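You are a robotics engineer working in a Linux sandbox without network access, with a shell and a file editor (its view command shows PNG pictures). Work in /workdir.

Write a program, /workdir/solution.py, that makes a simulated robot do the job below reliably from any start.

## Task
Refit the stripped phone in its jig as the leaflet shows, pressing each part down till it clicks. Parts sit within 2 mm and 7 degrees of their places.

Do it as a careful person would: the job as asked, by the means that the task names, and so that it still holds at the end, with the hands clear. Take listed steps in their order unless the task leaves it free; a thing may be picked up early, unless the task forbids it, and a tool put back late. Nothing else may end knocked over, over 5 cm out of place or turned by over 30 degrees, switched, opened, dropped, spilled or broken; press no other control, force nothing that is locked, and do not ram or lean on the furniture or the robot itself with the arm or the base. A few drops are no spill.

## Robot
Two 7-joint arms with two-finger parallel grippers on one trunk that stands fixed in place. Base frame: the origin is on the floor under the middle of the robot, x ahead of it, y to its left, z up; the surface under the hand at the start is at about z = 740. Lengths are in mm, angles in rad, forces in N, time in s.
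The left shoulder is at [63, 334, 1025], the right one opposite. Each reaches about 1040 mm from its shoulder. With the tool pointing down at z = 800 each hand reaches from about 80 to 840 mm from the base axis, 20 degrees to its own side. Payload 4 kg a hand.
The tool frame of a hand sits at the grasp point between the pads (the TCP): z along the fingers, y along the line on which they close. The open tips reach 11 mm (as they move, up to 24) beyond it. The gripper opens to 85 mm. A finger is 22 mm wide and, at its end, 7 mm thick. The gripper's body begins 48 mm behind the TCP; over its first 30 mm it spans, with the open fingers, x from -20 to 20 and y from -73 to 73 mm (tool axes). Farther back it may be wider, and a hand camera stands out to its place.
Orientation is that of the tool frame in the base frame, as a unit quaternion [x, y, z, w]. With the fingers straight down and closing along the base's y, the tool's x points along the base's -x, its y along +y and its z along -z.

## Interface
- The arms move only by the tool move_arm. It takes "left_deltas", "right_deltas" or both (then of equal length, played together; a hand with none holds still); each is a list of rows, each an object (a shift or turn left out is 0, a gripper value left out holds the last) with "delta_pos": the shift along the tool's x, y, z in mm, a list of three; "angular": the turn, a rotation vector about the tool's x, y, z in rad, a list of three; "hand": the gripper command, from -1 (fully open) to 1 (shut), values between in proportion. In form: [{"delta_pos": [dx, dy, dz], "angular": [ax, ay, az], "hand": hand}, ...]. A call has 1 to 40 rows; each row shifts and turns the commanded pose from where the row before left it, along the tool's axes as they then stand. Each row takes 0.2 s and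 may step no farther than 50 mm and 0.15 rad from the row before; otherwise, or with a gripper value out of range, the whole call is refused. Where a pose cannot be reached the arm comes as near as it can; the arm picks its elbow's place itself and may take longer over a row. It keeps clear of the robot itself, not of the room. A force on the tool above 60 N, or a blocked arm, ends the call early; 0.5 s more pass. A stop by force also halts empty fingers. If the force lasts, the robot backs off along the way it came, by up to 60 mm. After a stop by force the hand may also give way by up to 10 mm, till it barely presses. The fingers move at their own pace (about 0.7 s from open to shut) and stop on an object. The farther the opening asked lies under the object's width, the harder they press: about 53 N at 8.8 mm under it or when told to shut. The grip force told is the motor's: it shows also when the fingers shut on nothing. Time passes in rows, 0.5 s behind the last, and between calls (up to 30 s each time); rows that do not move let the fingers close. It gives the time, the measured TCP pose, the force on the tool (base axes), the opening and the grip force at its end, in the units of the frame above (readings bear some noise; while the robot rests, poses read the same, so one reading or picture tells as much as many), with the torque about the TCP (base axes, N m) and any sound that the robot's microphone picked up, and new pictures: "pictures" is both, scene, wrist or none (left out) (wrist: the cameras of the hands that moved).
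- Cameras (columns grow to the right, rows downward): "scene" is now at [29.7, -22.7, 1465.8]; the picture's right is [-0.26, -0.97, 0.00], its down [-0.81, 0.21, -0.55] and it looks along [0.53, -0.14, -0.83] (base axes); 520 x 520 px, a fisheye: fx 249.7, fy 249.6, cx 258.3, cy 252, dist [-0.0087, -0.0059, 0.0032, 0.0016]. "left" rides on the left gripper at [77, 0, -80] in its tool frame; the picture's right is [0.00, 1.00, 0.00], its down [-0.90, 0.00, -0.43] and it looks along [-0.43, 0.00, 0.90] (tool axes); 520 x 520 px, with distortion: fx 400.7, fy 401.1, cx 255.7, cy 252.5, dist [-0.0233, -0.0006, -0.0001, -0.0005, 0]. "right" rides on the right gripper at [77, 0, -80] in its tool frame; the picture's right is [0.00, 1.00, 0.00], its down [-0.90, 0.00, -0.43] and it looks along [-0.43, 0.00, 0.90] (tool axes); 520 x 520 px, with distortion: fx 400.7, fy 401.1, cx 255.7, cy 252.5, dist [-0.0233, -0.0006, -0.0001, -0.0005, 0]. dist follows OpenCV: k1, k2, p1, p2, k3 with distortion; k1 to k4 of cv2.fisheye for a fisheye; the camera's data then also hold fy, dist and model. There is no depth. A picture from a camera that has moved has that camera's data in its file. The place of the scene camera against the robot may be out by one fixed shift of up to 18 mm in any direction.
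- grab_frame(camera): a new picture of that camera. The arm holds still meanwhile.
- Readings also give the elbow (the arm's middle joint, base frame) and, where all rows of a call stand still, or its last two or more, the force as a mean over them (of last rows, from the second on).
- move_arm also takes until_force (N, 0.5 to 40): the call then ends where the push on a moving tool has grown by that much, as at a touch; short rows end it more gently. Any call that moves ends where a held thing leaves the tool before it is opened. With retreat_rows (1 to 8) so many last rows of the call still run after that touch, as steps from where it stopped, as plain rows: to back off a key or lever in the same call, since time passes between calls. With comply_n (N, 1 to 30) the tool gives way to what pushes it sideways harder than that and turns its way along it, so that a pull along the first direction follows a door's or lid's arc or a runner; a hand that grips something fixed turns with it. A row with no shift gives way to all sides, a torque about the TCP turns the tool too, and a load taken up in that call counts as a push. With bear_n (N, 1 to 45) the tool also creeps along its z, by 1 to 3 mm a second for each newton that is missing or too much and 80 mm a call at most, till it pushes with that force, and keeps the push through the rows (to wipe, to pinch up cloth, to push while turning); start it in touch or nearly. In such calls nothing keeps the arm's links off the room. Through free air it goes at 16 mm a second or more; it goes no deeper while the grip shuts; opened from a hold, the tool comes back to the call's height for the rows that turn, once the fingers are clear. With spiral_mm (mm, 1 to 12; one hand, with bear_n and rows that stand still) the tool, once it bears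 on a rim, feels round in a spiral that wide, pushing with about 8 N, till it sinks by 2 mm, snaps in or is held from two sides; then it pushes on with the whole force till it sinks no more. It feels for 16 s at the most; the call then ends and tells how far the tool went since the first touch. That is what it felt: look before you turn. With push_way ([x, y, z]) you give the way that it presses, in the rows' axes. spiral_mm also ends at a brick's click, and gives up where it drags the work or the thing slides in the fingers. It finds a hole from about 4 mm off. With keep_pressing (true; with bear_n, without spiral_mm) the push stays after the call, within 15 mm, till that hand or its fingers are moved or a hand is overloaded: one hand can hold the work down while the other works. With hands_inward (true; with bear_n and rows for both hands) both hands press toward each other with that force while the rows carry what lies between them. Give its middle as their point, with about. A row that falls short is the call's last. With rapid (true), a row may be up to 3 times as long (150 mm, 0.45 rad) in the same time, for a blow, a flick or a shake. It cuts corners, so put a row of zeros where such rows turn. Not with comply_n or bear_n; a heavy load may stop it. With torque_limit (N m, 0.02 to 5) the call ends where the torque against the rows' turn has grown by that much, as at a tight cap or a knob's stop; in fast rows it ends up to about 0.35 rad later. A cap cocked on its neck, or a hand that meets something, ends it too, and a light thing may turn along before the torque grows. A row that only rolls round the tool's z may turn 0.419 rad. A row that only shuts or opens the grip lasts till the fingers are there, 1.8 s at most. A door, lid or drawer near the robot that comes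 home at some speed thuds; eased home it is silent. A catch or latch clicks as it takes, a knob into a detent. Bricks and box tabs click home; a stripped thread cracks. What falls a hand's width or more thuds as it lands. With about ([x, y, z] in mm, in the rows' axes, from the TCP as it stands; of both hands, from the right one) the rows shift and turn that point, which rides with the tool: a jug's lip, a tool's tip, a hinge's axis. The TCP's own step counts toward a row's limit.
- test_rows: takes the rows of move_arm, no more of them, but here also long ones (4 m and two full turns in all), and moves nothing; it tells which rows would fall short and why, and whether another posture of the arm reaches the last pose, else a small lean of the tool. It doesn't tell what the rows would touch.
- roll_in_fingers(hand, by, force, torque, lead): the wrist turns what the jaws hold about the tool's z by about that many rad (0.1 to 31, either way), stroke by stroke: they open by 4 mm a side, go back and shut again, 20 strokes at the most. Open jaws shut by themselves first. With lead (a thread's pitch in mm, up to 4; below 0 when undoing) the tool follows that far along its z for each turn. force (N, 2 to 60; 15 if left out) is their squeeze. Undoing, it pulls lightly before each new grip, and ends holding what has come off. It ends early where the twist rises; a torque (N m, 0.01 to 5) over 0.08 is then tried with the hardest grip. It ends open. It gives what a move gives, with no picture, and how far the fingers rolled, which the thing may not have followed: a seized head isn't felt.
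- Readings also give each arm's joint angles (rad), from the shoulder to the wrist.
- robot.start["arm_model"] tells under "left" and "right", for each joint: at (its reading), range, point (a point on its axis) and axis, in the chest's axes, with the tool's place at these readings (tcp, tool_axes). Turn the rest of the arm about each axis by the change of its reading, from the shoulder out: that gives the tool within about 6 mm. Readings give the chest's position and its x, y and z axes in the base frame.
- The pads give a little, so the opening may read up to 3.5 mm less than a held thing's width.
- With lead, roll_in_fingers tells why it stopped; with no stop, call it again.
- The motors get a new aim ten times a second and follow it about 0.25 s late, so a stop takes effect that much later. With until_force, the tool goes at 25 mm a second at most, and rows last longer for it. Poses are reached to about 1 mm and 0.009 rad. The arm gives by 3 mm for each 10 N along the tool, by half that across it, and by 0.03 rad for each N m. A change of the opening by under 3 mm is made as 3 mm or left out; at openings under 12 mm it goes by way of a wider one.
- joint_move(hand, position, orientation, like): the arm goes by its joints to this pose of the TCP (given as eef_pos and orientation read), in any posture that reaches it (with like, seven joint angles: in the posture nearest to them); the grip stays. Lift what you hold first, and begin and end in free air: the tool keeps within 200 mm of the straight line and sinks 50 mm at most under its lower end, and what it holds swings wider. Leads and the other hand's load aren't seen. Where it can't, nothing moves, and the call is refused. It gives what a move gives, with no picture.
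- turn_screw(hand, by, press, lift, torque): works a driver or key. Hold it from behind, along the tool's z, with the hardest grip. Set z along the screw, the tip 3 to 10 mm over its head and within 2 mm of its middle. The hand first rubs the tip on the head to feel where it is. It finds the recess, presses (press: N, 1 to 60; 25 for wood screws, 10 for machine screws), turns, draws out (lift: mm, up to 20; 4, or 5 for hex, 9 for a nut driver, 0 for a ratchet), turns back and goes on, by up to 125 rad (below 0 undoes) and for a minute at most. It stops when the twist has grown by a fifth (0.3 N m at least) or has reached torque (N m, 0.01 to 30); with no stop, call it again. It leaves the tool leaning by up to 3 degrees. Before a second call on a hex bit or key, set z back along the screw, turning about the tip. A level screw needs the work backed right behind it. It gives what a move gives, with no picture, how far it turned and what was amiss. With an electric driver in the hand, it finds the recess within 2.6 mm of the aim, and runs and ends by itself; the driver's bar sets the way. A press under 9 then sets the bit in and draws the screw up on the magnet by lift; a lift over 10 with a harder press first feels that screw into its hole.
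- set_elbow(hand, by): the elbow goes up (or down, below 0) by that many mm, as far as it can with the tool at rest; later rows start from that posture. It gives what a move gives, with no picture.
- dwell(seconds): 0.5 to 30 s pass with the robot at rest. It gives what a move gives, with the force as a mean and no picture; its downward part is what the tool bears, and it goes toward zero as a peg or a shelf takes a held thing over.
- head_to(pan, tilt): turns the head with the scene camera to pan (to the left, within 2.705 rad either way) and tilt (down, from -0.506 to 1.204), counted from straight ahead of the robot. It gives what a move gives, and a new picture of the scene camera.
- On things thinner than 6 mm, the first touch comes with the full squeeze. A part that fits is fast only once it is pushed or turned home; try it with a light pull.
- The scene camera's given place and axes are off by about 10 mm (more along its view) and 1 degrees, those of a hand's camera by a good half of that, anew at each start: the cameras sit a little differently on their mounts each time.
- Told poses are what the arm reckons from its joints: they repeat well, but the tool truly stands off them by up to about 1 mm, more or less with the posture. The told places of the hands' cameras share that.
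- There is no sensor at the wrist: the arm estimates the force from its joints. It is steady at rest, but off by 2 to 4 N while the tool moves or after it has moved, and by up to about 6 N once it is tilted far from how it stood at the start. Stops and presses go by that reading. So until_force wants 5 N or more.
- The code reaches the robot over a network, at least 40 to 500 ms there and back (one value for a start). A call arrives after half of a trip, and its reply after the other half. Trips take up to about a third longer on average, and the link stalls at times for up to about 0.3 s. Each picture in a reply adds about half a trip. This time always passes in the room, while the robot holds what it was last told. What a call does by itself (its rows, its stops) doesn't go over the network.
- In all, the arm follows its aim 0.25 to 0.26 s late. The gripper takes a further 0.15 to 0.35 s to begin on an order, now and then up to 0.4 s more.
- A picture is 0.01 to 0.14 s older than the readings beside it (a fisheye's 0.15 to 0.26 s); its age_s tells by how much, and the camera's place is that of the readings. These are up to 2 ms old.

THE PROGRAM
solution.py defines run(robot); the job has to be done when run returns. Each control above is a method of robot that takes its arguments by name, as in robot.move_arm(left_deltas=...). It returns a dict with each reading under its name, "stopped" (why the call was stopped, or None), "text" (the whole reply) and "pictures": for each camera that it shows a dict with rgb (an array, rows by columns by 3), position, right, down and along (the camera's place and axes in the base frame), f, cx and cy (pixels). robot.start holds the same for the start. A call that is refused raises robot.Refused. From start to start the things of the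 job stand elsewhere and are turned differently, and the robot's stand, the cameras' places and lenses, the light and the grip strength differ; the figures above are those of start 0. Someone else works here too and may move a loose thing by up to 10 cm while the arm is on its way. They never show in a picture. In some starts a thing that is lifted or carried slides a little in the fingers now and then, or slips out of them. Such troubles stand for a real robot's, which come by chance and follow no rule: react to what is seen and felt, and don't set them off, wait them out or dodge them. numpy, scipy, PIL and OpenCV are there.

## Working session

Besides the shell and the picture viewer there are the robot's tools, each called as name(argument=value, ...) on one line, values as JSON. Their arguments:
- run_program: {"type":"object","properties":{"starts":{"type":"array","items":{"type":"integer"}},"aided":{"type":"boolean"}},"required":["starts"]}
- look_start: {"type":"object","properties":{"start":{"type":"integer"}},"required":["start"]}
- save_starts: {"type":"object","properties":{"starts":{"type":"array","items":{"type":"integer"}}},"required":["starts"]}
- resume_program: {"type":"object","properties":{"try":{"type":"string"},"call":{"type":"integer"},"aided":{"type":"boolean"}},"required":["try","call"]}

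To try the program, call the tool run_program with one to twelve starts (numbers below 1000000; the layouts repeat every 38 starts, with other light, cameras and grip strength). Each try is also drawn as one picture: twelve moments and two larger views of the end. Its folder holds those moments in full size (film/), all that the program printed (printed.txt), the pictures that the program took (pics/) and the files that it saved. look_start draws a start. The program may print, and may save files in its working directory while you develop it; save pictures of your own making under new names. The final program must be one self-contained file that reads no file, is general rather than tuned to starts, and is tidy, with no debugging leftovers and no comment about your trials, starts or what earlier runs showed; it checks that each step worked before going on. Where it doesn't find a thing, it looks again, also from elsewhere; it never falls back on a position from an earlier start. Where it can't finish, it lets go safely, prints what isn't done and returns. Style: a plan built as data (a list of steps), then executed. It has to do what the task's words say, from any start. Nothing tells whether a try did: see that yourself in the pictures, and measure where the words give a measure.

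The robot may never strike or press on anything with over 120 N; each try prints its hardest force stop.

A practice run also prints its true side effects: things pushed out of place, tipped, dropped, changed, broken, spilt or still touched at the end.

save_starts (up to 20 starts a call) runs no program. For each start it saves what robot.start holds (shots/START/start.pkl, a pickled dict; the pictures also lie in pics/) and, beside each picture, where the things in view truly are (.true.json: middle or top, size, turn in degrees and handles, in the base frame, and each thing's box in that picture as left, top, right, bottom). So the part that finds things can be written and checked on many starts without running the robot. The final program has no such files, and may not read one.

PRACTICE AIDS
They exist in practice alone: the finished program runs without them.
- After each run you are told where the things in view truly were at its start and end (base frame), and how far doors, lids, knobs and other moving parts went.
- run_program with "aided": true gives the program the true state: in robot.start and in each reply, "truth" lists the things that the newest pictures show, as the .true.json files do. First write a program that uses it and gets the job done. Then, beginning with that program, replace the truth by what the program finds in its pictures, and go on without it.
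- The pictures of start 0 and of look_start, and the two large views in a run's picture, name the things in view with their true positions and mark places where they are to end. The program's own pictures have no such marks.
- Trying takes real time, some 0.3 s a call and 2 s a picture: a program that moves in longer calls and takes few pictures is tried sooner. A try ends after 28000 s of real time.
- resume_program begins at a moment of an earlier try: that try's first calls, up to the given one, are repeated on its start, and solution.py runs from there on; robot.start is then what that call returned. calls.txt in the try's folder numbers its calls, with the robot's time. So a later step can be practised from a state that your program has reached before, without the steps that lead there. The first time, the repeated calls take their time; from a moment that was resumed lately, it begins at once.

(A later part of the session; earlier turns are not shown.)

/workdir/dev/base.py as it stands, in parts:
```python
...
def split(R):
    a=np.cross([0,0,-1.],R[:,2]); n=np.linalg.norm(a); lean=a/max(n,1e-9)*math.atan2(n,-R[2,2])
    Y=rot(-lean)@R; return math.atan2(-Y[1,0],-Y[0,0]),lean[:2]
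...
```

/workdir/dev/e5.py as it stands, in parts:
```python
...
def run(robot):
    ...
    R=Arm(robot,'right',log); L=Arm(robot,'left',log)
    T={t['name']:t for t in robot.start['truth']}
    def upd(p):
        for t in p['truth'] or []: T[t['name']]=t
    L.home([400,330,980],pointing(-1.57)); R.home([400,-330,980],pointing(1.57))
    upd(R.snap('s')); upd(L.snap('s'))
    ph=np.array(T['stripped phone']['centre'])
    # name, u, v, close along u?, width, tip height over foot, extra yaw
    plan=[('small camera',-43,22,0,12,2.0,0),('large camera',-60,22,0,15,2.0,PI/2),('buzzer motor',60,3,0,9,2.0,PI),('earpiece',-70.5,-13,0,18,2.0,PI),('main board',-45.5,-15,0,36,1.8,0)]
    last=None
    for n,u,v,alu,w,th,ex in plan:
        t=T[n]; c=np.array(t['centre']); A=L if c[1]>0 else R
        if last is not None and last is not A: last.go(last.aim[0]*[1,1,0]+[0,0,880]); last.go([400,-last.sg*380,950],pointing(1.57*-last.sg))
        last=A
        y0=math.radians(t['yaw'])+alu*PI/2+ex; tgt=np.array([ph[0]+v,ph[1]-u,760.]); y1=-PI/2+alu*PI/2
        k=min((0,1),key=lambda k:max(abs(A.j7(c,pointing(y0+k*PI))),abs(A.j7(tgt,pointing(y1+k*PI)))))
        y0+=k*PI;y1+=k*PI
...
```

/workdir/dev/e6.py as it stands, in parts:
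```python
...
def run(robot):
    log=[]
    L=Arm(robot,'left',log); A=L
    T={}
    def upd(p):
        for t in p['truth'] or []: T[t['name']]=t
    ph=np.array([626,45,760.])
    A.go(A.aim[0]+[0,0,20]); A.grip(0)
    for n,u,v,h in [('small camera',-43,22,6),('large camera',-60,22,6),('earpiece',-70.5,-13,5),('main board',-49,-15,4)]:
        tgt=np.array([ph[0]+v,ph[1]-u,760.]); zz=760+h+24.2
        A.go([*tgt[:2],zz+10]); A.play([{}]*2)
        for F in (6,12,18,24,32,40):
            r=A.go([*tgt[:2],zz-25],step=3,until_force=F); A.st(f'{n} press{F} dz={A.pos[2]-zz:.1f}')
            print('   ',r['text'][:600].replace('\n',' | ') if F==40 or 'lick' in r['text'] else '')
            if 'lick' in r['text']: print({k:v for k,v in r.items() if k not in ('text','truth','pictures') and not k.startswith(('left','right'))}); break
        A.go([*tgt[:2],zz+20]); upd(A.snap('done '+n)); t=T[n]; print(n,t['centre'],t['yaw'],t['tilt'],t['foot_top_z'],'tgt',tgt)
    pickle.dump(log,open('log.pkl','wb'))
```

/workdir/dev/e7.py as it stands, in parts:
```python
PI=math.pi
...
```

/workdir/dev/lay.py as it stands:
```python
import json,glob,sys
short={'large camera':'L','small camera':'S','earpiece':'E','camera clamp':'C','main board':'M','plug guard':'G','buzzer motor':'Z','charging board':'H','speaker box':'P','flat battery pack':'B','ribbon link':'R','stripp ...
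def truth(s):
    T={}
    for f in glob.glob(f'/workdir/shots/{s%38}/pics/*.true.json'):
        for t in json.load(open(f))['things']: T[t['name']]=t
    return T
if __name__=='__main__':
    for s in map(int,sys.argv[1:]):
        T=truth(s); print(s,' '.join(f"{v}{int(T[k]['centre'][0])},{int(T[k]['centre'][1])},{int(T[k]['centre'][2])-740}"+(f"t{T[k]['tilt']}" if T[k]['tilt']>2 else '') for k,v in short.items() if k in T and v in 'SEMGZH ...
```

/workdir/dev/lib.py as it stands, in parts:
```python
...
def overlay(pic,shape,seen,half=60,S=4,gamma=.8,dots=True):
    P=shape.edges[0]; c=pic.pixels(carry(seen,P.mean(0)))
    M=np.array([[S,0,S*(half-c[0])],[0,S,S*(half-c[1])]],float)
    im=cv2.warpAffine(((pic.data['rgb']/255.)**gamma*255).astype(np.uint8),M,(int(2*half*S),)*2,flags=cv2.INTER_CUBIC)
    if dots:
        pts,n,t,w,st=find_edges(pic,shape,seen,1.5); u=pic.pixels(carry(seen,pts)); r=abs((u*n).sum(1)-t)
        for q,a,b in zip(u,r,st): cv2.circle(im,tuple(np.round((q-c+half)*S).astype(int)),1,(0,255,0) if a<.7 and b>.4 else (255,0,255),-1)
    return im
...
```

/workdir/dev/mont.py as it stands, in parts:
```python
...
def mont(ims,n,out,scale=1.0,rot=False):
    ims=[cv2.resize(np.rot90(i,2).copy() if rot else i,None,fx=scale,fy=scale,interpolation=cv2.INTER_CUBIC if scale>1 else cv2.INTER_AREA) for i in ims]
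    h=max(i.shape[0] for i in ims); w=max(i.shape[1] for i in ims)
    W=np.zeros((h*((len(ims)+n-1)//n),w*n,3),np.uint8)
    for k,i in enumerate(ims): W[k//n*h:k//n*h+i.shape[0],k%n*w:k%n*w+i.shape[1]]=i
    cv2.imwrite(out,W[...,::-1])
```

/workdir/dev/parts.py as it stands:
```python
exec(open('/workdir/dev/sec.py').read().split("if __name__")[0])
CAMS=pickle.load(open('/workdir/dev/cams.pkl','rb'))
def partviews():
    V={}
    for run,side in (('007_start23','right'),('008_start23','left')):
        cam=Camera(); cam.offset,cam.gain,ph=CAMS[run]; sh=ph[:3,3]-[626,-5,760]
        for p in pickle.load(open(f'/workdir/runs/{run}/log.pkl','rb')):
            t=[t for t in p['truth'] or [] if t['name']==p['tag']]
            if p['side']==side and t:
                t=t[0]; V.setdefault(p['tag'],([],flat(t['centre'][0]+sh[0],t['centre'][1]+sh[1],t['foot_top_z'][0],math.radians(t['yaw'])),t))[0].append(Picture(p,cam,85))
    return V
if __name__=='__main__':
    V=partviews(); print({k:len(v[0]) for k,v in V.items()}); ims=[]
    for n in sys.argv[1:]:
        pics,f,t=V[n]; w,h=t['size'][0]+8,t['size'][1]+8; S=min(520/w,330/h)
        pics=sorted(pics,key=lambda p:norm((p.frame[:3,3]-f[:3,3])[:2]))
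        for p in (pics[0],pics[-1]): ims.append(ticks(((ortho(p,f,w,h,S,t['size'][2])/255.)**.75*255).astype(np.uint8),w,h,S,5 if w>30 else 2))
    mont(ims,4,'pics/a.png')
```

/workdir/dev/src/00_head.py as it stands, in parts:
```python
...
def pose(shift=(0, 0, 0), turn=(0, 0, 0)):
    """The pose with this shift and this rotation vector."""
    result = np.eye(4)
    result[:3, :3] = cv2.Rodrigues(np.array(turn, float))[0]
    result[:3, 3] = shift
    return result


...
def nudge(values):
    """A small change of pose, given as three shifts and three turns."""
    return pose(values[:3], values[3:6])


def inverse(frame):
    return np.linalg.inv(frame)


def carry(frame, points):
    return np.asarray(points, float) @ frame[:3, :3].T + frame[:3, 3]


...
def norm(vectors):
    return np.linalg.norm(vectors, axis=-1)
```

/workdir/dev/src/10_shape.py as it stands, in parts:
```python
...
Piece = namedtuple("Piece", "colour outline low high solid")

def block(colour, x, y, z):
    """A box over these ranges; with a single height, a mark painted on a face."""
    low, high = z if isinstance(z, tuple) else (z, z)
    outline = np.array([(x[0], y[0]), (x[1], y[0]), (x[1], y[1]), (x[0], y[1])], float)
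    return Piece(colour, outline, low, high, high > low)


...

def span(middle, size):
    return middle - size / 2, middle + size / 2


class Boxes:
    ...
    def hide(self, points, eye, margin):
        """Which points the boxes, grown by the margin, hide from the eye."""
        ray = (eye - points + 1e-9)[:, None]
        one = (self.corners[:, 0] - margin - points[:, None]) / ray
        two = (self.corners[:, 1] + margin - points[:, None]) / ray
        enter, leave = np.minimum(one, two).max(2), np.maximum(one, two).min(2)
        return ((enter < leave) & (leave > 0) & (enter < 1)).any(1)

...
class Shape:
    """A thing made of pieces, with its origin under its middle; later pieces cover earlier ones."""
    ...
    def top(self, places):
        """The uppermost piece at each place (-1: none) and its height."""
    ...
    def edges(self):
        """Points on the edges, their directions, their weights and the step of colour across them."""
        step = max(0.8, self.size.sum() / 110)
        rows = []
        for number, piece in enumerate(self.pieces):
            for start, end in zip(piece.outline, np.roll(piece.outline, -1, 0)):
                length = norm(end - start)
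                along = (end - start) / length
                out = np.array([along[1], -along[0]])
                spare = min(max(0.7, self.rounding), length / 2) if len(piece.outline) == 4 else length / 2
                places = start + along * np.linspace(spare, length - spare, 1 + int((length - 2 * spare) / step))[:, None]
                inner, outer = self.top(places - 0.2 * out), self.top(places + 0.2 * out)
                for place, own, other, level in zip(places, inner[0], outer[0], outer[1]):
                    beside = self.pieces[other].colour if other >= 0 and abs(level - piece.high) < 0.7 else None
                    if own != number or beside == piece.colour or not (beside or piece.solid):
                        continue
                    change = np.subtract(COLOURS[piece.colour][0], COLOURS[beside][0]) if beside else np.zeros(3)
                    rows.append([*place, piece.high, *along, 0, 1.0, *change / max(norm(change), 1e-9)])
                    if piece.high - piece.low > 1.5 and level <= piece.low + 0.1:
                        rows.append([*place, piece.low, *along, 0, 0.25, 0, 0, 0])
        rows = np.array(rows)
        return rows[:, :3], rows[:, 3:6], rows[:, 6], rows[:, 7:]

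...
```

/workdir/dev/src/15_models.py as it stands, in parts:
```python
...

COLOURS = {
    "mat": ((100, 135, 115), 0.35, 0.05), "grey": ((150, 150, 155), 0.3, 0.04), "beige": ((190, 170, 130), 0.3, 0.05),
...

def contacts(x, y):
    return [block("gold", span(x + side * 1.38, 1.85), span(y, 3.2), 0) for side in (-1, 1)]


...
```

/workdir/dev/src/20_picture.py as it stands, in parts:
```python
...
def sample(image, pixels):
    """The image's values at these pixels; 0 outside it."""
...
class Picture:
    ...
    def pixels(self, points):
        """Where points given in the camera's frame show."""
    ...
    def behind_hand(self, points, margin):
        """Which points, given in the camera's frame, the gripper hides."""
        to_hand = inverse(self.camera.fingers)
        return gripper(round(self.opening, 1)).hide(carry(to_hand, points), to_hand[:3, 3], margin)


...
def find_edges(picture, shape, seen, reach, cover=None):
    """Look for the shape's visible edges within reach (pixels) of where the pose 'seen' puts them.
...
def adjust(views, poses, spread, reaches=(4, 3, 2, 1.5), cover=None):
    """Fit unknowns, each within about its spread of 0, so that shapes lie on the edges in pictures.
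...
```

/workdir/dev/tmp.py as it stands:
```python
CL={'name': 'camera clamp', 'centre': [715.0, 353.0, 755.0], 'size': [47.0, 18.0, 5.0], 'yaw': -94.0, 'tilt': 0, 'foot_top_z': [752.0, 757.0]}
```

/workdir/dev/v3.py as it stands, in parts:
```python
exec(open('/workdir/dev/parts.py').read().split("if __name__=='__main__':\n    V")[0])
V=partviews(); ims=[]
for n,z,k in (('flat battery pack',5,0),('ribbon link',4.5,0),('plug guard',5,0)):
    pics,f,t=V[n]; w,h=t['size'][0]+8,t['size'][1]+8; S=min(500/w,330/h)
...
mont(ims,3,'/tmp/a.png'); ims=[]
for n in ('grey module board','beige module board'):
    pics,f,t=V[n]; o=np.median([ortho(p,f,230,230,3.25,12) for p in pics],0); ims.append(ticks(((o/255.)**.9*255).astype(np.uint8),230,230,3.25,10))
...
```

View /workdir/pics/a.png

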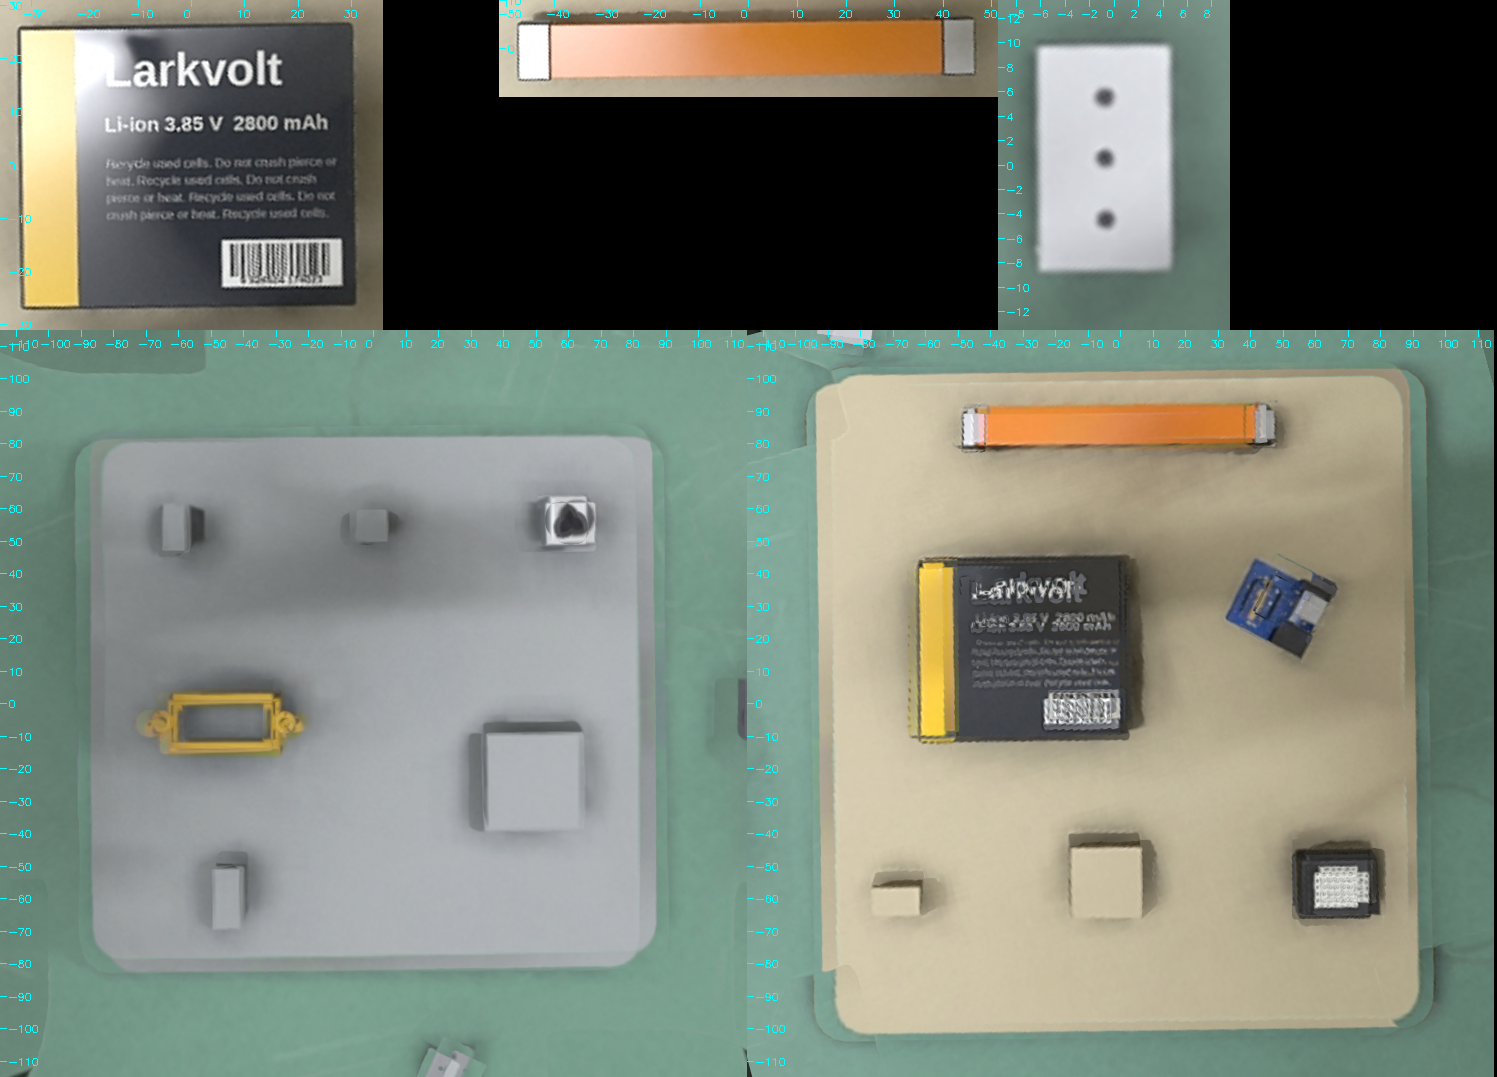

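```bash
cd /workdir && python3 - <<'E'
p='dev/src/15_models.py'; s=open(p).read()
a=s.index('COLOURS = {'); b=s.index('def contacts')
s=s[:a]+'''# Each colour with how far its brightness and its hue may stray, on a log scale.
COLOURS = {
    "mat": ((100, 135, 115), 0.35, 0.05), "grey": ((150, 150, 155), 0.3, 0.04), "beige": ((190, 170, 130), 0.3, 0.05),
    "floor": ((115, 115, 118), 0.35, 0.06), "tape": ((185, 180, 165), 0.25, 0.06), "copper": ((175, 110, 65), 0.3, 0.12),
    "pink": ((195, 140, 155), 0.3, 0.08), "gold": ((200, 165, 90), 0.3, 0.12), "red": ((175, 65, 55), 0.3, 0.17),
    "rim": ((200, 200, 200), 0.3, 0.06), "black": ((50, 50, 54), 0.35, 0.08), "silver": ((185, 185, 190), 0.28, 0.05),
    "teal": ((25, 110, 120), 0.35, 0.17), "purple": ((115, 75, 170), 0.3, 0.13), "green": ((30, 100, 55), 0.35, 0.17),
    "blue": ((35, 70, 145), 0.35, 0.17), "yellow": ((215, 170, 40), 0.3, 0.2), "orange": ((215, 115, 30), 0.3, 0.2),
}


'''+s[b:]
s+='''

def slab(colour, length, width, z):
    return block(colour, span(0, length), span(0, width), z)


def socket(x, y):
    """The black walls round a plug's place on a board."""
    return ([block("black", span(x + side * 4.2, 0.7), span(y, 14), (1, 2.3)) for side in (-1, 1)]
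            + [block("black", span(x, 7.7), span(y + side * 6.65, 0.7), (1, 2.3)) for side in (-1, 1)]
            + [block("gold", span(x, 1.8), span(y, 9.6), 1.3)])


def pedestals(colour, *spots):
    return [block(colour, span(x, length), span(y, width), (5, 12)) for x, y, length, width in spots]


GREY_BOARD = Shape(
    slab("grey", 180, 170, (0, 5)),
    *pedestals("grey", (-60, 55, 8, 15), (0, 55, 10, 10), (60, 55, 12, 12), (-45, -5, 26, 14), (50, -25, 30, 30), (-45, -60, 9, 19)),
    rounding=10, grounds=("mat",))
BEIGE_BOARD = Shape(
    slab("beige", 190, 210, (0, 5)),
    *pedestals("beige", (-70, -59, 15, 9), (-5, -55, 22, 22), (65, -55, 20, 16), (-30, 18, 56, 46), (-44, 85, 7, 10), (44, 85, 7, 10)),
    rounding=10, grounds=("mat",))

SMALL_CAMERA = Shape(slab("teal", 11.8, 11.8, (0, 4.8)), disc("black", 0, 0, 4.2, 5.5), symmetry=4)
LARGE_CAMERA = Shape(slab("silver", 14.7, 14.7, (0, 5.6)), disc("black", 0, 0, 5.3, 6.4), symmetry=4)
BUZZER = Shape(slab("silver", 17.8, 8.8, (0, 4.8)), slab("purple", 12.5, 7, 5), symmetry=2)
EARPIECE = Shape(slab("red", 7, 17.8, (0, 4.8)), slab("black", 3.6, 12.8, 5), rounding=1.2, symmetry=2)
MAIN_BOARD = Shape(
    slab("green", 36, 36, (0, 1)), block("silver", (-17.3, 0), (-17.5, 17.5), (1, 4.2)),
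    block("black", (4.6, 12.4), (10, 17), (1, 2.4)), *socket(11.3, -4))
CLAMP = Shape(
    *[block("yellow", (-17, 17), span(side * 7.4, 3), (0, 5.2)) for side in (-1, 1)],
    *[block("yellow", span(side * 15.5, 3), (-5.9, 5.9), (3, 5.2)) for side in (-1, 1)],
    *[disc("yellow", side * 20.25, 0, 3.45, (4, 5.2)) for side in (-1, 1)], symmetry=2)
SPEAKER = Shape(slab("black", 23.8, 19.8, (0, 5.4)), slab("silver", 16.2, 12.1, 5.7), rounding=1.2, symmetry=2)
CHARGING_BOARD = Shape(
    slab("blue", 26, 26, (0, 1)), block("black", (1.8, 12.7), (8.6, 12.7), (1, 4.2)),
    block("black", (1.8, 12.7), (-12.7, -4.7), (1, 4.2)), block("silver", (3.8, 12.6), (-1.6, 6.9), (1, 4.3)), *socket(-5.8, 0))
BATTERY = Shape(
    slab("black", 63.8, 53.8, (0, 5)), block("yellow", (-31.4, -21.2), (-26.4, 26.4), 5),
    block("silver", (6.3, 28.8), (-22.8, -14.1), 5))
RIBBON = Shape(
    slab("orange", 81.4, 11.4, (4, 4.5)), *[block("black", span(side * 44.2, 7), (-6, 6), (0, 4.3)) for side in (-1, 1)],
    *[block("silver", span(side * 44.2, 6.2), (-5.6, 5.6), 4.5) for side in (-1, 1)], symmetry=2)
PLUG_GUARD = Shape(
    *[block("silver", (-5.5, 5.5), span(side * 8.9, 0.8), (0, 4.6)) for side in (-1, 1)], slab("silver", 11, 18.6, (4.6, 5.2)),
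    *[disc("black", 0, y, 0.8, 5.2) for y in (-5, 0, 5)], symmetry=2)
'''
open(p,'w').write(s)
p='dev/src/10_shape.py'; s=open(p).read()
a=s.index('def block('); b=s.index('def span(')
s=s[:a]+'''def prism(colour, outline, z):
    """A solid over this range of heights; with a single height, a mark painted on a face."""
    low, high = z if isinstance(z, tuple) else (z, z)
    return Piece(colour, np.array(outline, float), low, high, high > low)


def block(colour, x, y, z):
    return prism(colour, [(x[0], y[0]), (x[1], y[0]), (x[1], y[1]), (x[0], y[1])], z)


def disc(colour, x, y, radius, z):
    angles = np.arange(16) * PI / 8
    return prism(colour, np.c_[np.cos(angles), np.sin(angles)] * radius * 1.02 + (x, y), z)


'''+s[b:]
s=s.replace("abs(level - piece.high) < 0.7","abs(level - piece.high) < 0.9")
s=s.replace("if own != number or beside == piece.colour or not (beside or piece.solid):","if own != number or beside == piece.colour or not (beside or piece.solid) or level > piece.high:")
open(p,'w').write(s)
E
cat > dev/refine.py <<'E'
exec(open('/workdir/dev/parts.py').read().split("if __name__=='__main__':\n    V")[0])
SH={'large camera':LARGE_CAMERA,'small camera':SMALL_CAMERA,'earpiece':EARPIECE,'camera clamp':CLAMP,'main board':MAIN_BOARD,'plug guard':PLUG_GUARD,'buzzer motor':BUZZER,'charging board':CHARGING_BOARD,'speaker box':SPEAKER,'flat battery pack':BATTERY,'ribbon link':RIBBON,'grey module board':GREY_BOARD,'beige module board':BEIGE_BOARD}
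def report(S,obs):
    """obs: (picture, seen). per straight edge: outward offset and height change"""
    G={}; P,A=S.edges[:2]
    for p,seen in obs:
        pts,n,t,w,st=find_edges(p,S,seen,1.5)
        for q,nn,tt,ww,ss in zip(pts,n,t,w,st):
            if ss<.4 or ww<1: continue
            a=A[norm(P-q).argmin()]; out=np.array([a[1],-a[0],0]); f=lambda d:p.pixels(carry(seen,q+d))@nn
            ax=int(abs(out[1])>.5); key=('xy'[ax]+'+-'[int(out[ax]<0)],round(q[ax],1),round(q[2],1)) if abs(out[ax])>.999 else ('r',0,round(q[2],1))
            G.setdefault(key,[]).append(((f(out*.1)-f(0))*10,(f(UP*.1)-f(0))*10,tt-f(0)))
    o=[]
    for k,r in sorted(G.items(),key=lambda kv:(-kv[0][2],kv[0][0],kv[0][1])):
        r=np.array(r)
        if len(r)>=8: x=np.linalg.solve(r[:,:2].T@r[:,:2]+np.diag([.1,3]),r[:,:2].T@r[:,2]); o.append(f'{k[0]}{k[1]}@{k[2]}:{x[0]:+.2f},{x[1]:+.2f}')
    print('  ',' '.join(o))
def colours(S,obs):
    g=S.low+S.size*np.mgrid[0.02:1:0.02,0.02:1:0.02].reshape(2,-1).T; i,h=S.top(g); C={}
    same=np.all([S.top(g+d)[0]==i for d in ((.6,0),(-.6,0),(0,.6),(0,-.6))],0)&(i>=0)
    for p,seen in obs:
        X=np.c_[g,h][same]; ok=~S.solids.hide(X,inverse(seen)[:3,3],-.1)&~p.behind_hand(carry(seen,X),1); c=sample(p.image,p.pixels(carry(seen,X)))
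        for col in S.colours:
            k=ok&np.array([S.pieces[j].colour==col for j in i[same]])
            if k.any(): C.setdefault(col,[]).append(tuple(np.median(c[k],0).astype(int).tolist()))
    return C
if __name__=='__main__':
    V=partviews(); ims=[]
    for n,(pics,f,t) in V.items():
        if n=='buzzer motor' or 'module' in n: continue
        S=SH[n]; v,m=adjust([(p,S) for p in pics],lambda v:[inverse(p.frame)@f@nudge(v) for p in pics],[2,2,1,.005,.005,.03],(6,4,3,2,1.5)); f=f@nudge(v)
        obs=[]
        for p in pics:
            s=inverse(p.frame)@f; d,_=adjust([(p,S)],lambda d:[s@pose(d)],[.3,.3,.03],(2,1.5)); obs.append((p,s@pose(d)))
        print(n,v[:3],m); report(S,obs); print('  ',colours(S,obs))
        for p,s in obs[:2]: h=max(32,norm(S.size)*1.9); ims.append(overlay(p,S,s,h,150/h))
    mont(ims,6,'pics/a.png')
E
python3 dev/refine.py
```

```text
charging board [-0.21 -0.65 -0.58] [0.54 0.69 0.62]
   x+12.6@4.3:+0.05,+0.09 x-3.8@4.3:-0.39,-0.09 y+6.9@4.3:+0.06,+0.04 y--1.6@4.3:-0.42,+0.23 x+12.7@4.2:+0.04,+0.08 x-1.8@4.2:+0.03,+0.09 y+-4.7@4.2:+0.08,+0.38 y+12.7@4.2:+0.14,-1.58 y--12.7@4.2:-0.12,-0.12 y-8.6@4.2:-0.20,-0.62 x+-9.6@2.3:+0.08,-0.45 x+-1.2@2.3:+0.04,+0.07 x--10.4@2.3:+0.14,+0.50 x--1.9@2.3:+0.06,-0.55 y+-6.3@2.3:+0.09,-0.19 y+7.0@2.3:+0.18,+0.50 y--7.0@2.3:+0.18,-0.43 y-6.3@2.3:-0.01,+0.06 x+-4.9@1.3:+0.28,+0.19 x--6.7@1.3:+0.15,+0.28 x+13.0@1.0:+0.10,+0.45 x--13.0@1.0:-0.00,-0.02 y+13.0@1.0:-0.01,-0.28 y--13.0@1.0:+0.00,+0.06
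   {'black': [(60, 61, 59), (63, 64, 62), (37, 36, 31)], 'blue': [(65, 95, 145), (56, 80, 125), (53, 73, 104)], 'gold': [(191, 167, 102), (251, 216, 119), (168, 138, 72)], 'silver': [(171, 175, 168), (174, 178, 175), (132, 131, 113)]}
speaker box [-0.32 -0.23 -0.78] [0.51 0.84 0.63]
   x+8.1@5.7:+0.11,+0.12 x--8.1@5.7:-0.16,+0.25 y+6.0@5.7:+0.01,+0.09 y--6.0@5.7:+0.02,+0.05 x+11.9@5.4:+0.02,+0.06 x--11.9@5.4:-0.06,+0.08 y+9.9@5.4:+0.09,-0.92 y--9.9@5.4:-0.05,+0.12
   {'black': [(62, 63, 61), (76, 77, 75), (31, 30, 25)], 'silver': [(208, 211, 196), (231, 233, 216), (129, 128, 111)]}
flat battery pack [-0.19 -0.33 -0.84] [0.61 0.62 0.59]
   x+-21.2@5.0:-0.00,+0.08 x+28.8@5.0:-0.07,+0.43 x+31.9@5.0:-0.56,+0.10 x--31.9@5.0:-0.29,-0.17 x--31.4@5.0:-0.08,-0.03 x-6.3@5.0:+0.24,+0.33 y+-14.1@5.0:+0.12,+0.03 y+26.4@5.0:-0.51,+0.04 y+26.9@5.0:-0.04,-0.85 y--26.9@5.0:+0.02,-0.16 y--26.4@5.0:-0.27,-0.15 y--22.8@5.0:+0.22,-0.06
   {'black': [(113, 118, 114), (50, 52, 53), (52, 51, 45)], 'silver': [(261, 264, 249), (127, 129, 120), (139, 140, 130)], 'yellow': [(262, 245, 88), (261, 235, 146), (151, 117, 24)]}
ribbon link [-0.18 -0.13 -0.22] [0.59 0.5  0.56]
   x+-41.1@4.5:-0.10,-0.03 x+40.7@4.5:-0.66,-0.30 x+47.3@4.5:-0.14,+0.00 x--47.3@4.5:-0.12,-0.07 x--40.7@4.5:-0.35,-0.45 x-41.1@4.5:+0.19,-0.20 y+5.6@4.5:-0.20,+0.27 y+5.7@4.5:-0.27,+0.69 y--5.7@4.5:-0.18,+0.22 y--5.6@4.5:-0.15,+0.28 x+47.7@4.3:-0.08,-0.16 x--47.7@4.3:-0.48,+0.12 y+6.0@4.3:-0.06,-0.33 y--6.0@4.3:-0.16,-0.20
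   {'orange': [(259, 159, 79), (202, 111, 44), (151, 82, 31)], 'silver': [(232, 237, 227), (185, 186, 175), (129, 128, 113)]}
large camera [-0.54 -0.13 -0.08] [0.69 0.59 0.48]
   r0@6.4:+0.07,-0.22 x+7.4@5.6:-0.16,-0.09 x--7.4@5.6:+0.00,+0.05 y+7.4@5.6:-0.20,+0.25 y--7.4@5.6:-0.07,-0.96
   {'black': [(56, 58, 55), (47, 48, 49), (45, 44, 39)], 'silver': [(213, 222, 215), (199, 204, 202), (136, 136, 126)]}
earpiece [0.65 0.2  0.16] [0.49 0.81 0.57 0.76]
   x+1.8@5.0:+0.14,-0.02 x--1.8@5.0:-0.20,-0.08 y+6.4@5.0:-0.03,+0.18 y--6.4@5.0:+0.12,+0.16 x+3.5@4.8:-0.09,-0.03 x--3.5@4.8:-0.09,-0.07 y+8.9@4.8:-0.01,-0.11 y--8.9@4.8:-0.04,+0.08
   {'black': [(81, 80, 78), (53, 49, 47), (60, 58, 57), (55, 51, 48)], 'red': [(194, 89, 80), (131, 62, 55), (154, 66, 59), (174, 71, 62)]}
camera clamp [-0.35  0.42 -0.23] [0.55 0.76 0.67 0.43]
   r0@5.2:-0.08,+0.00 x+-14.0@5.2:+0.02,+0.10 x+17.0@5.2:-0.14,-0.05 x--17.0@5.2:-0.16,-0.12 x-14.0@5.2:-0.01,-0.04 y+-5.9@5.2:-0.02,-0.04 y+8.9@5.2:-0.27,+0.22 y--8.9@5.2:-0.27,+0.09 y-5.9@5.2:-0.01,+0.03
   {'yellow': [(210, 171, 61), (231, 193, 77), (208, 168, 60), (147, 114, 36)]}
main board [ 0.32  0.03 -0.43] [0.5  0.52 0.43 0.51]
   x+0.0@4.2:-0.35,+0.18 x--17.3@4.2:-0.22,+0.08 y+17.5@4.2:-0.08,+0.11 y--17.5@4.2:-0.30,+0.33 x+12.4@2.4:+0.11,+0.09 x-4.6@2.4:+0.02,-0.18 y+17.0@2.4:+0.03,+0.80 y-10.0@2.4:+0.25,-0.22 x+7.4@2.3:-0.09,-0.66 x+15.8@2.3:-0.03,+0.38 x-6.8@2.3:+0.06,+0.39 x-15.2@2.3:+0.13,-0.46 y+-10.3@2.3:-0.00,-0.05 y+3.0@2.3:+0.17,-0.18 y--11.0@2.3:+0.09,+0.57 y-2.3@2.3:+0.06,-0.07 x+12.2@1.3:+0.11,+0.12 x-10.4@1.3:+0.21,+0.31 x+18.0@1.0:-0.16,-0.14 x--18.0@1.0:+0.33,-2.68 y+18.0@1.0:-0.13,+0.17 y--18.0@1.0:+0.10,-0.40
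   {'black': [(76, 78, 76), (28, 29, 27), (35, 35, 33), (50, 51, 48)], 'gold': [(255, 221, 119), (77, 75, 37), (54, 50, 20), (186, 163, 82)], 'green': [(58, 119, 74), (22, 65, 34), (18, 69, 36), (60, 119, 71)], 'silver': [(189, 196, 193), (118, 123, 121), (100, 102, 96), (149, 150, 137)]}
plug guard [-0.61  0.44  0.06] [0.89 0.7  0.72]
   r0@5.2:-0.12,+0.17 x+5.5@5.2:-0.05,+0.02 x--5.5@5.2:-0.01,-0.10 y+9.3@5.2:-0.09,-0.47 y--9.3@5.2:-0.07,-0.48
   {'black': [(77, 81, 77), (76, 79, 80), (66, 67, 65)], 'silver': [(174, 180, 172), (215, 221, 219), (154, 157, 151)]}
```

View /workdir/pics/a.png

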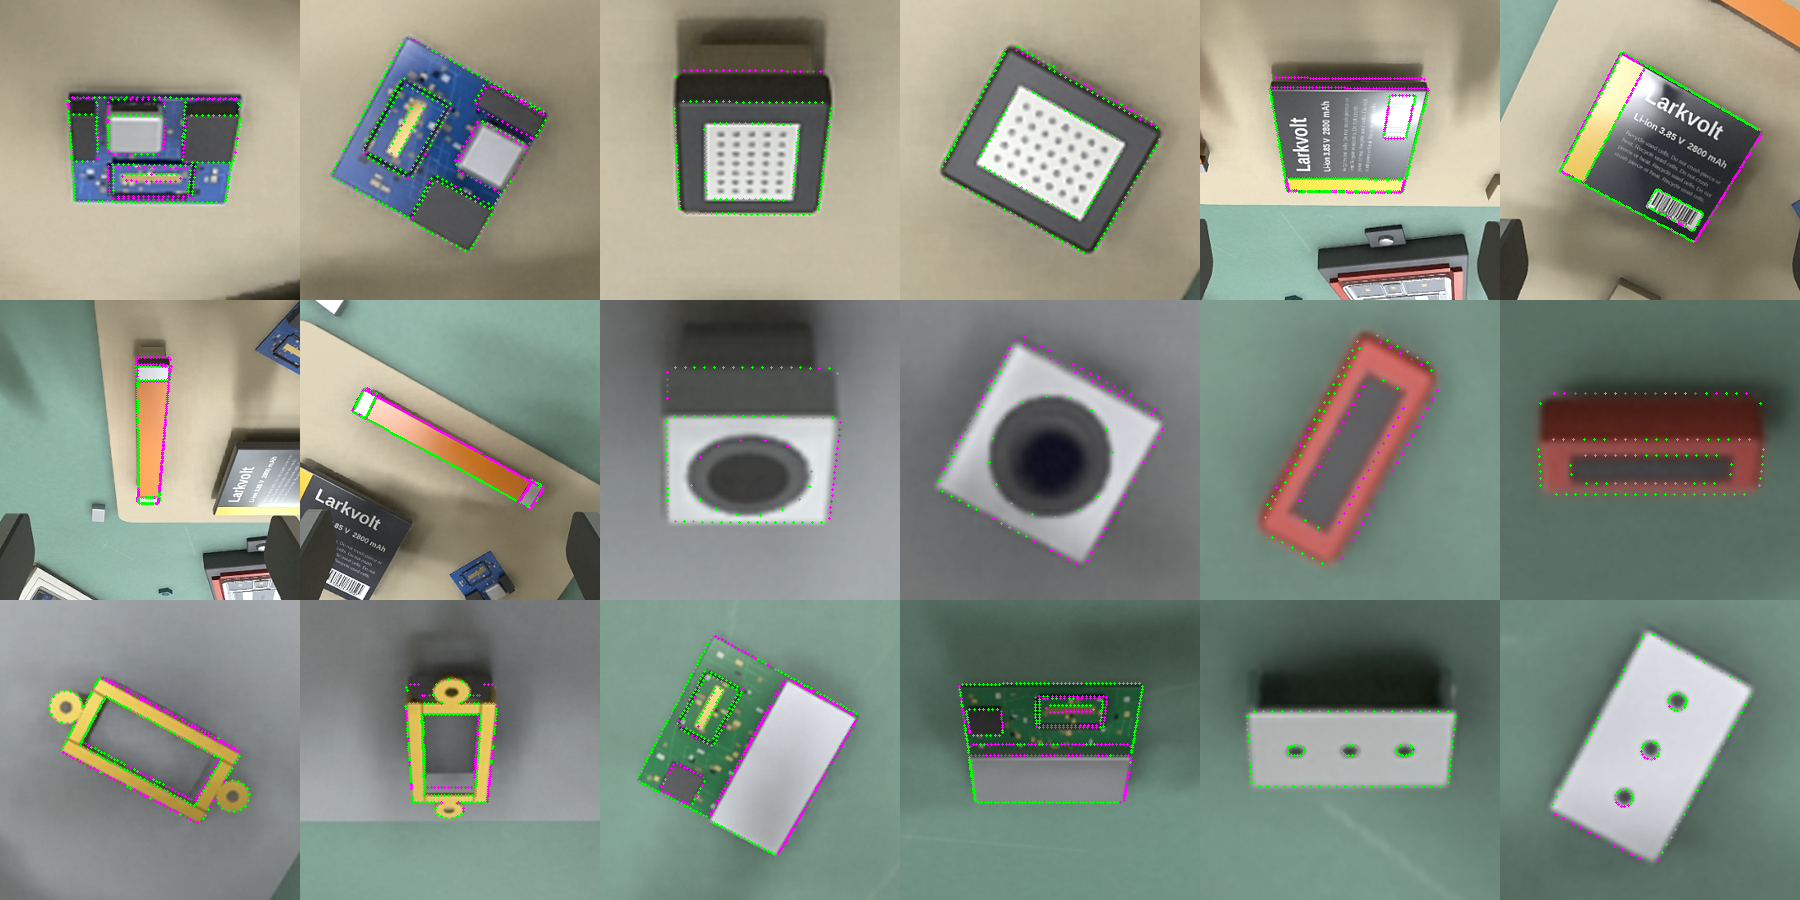

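```bash
cd /workdir && python3 - <<'E'
p='dev/src/15_models.py'; s=open(p).read()
for a,b in [('"silver", 14.7, 14.7','"silver", 14.5, 14.5'),('5.3, 6.4)','5.35, 6.3)'),('"green", 36, 36','"green", 35.8, 35.8'),('(-17.3, 0), (-17.5, 17.5), (1, 4.2)','(-17.1, -0.3), (-17.25, 17.25), (1, 4.3)'),
 ('(-17, 17), span(side * 7.4, 3)','(-16.85, 16.85), span(side * 7.3, 2.8)'),('span(side * 15.5, 3), (-5.9','span(side * 15.42, 2.86), (-5.9'),('3.45, (4','3.4, (4'),
 ('"black", 63.8, 53.8','"black", 63.3, 53.6'),('(-26.4, 26.4)','(-26.1, 26.1)'),('(6.3, 28.8), (-22.8, -14.1)','(6.1, 28.8), (-23, -14)'),
 ('"orange", 81.4, 11.4','"orange", 81.4, 11.1'),('span(side * 44.2, 7), (-6, 6)','span(side * 44.1, 6.8), (-5.9, 5.9)'),('span(side * 44.2, 6.2), (-5.6, 5.6)','span(side * 44.1, 6.1), (-5.45, 5.45)'),
 ('(3.8, 12.6), (-1.6, 6.9)','(4.1, 12.6), (-1.3, 6.9)'),('"silver", 11, 18.6','"silver", 11, 18.5'),('span(side * 8.9, 0.8)','span(side * 8.85, 0.8)'),('"red", 7, 17.8','"red", 6.9, 17.8'),
 ('"silver": ((185, 185, 190), 0.28, 0.05)','"silver": ((180, 183, 178), 0.28, 0.05)'),('"black": ((50, 50, 54)','"black": ((50, 51, 49)'),('"blue": ((35, 70, 145)','"blue": ((50, 78, 130)'),('"green": ((30, 100, 55)','"green": ((35, 92, 52)'),('"yellow": ((215, 170, 40)','"yellow": ((205, 165, 50)'),('"orange": ((215, 115, 30)','"orange": ((205, 112, 42)'),('"red": ((175, 65, 55)','"red": ((165, 68, 60)')]:
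    assert a in s,a; s=s.replace(a,b)
open(p,'w').write(s)
E
ls runs/014_start25/pics | head -5; cat runs/014_start25/pics/$(ls runs/014_start25/pics | grep -v true | grep json | tail -1) | cut -c1-500; df -h . | tail -1; du -sh runs; python3 - <<'E'
import sys; sys.path.insert(0,'/workdir/dev')
from lay import truth
print([(s,*map(int,truth(s)['stripped phone']['centre'][:2])) for s in range(38) if truth(s)['stripped phone']['centre'][0]>630])
E
```

```text
596_right.json
596_right.png
607_right.json
607_right.png
621_right.json
{"position": [514.5, 35.9, 868.9], "right": [0.0077, 1.0, 0.0002], "down": [0.7378, -0.0059, 0.675], "along": [0.675, -0.005, -0.7378], "f": 400.7, "cx": 255.7, "cy": 252.5, "fy": 401.1, "dist": [-0.0233, -0.0006, -0.0001, -0.0005, 0], "model": "radial", "age_s": 0.126}
/dev/vda        252G  1.9G   80G   3% /
330M	runs
[(3, 676, -5), (4, 676, 45), (5, 676, -5), (13, 676, -5), (15, 726, -105), (17, 676, -55), (21, 676, 95), (30, 676, -5), (31, 676, -5), (32, 676, -5), (33, 676, -5)]
```

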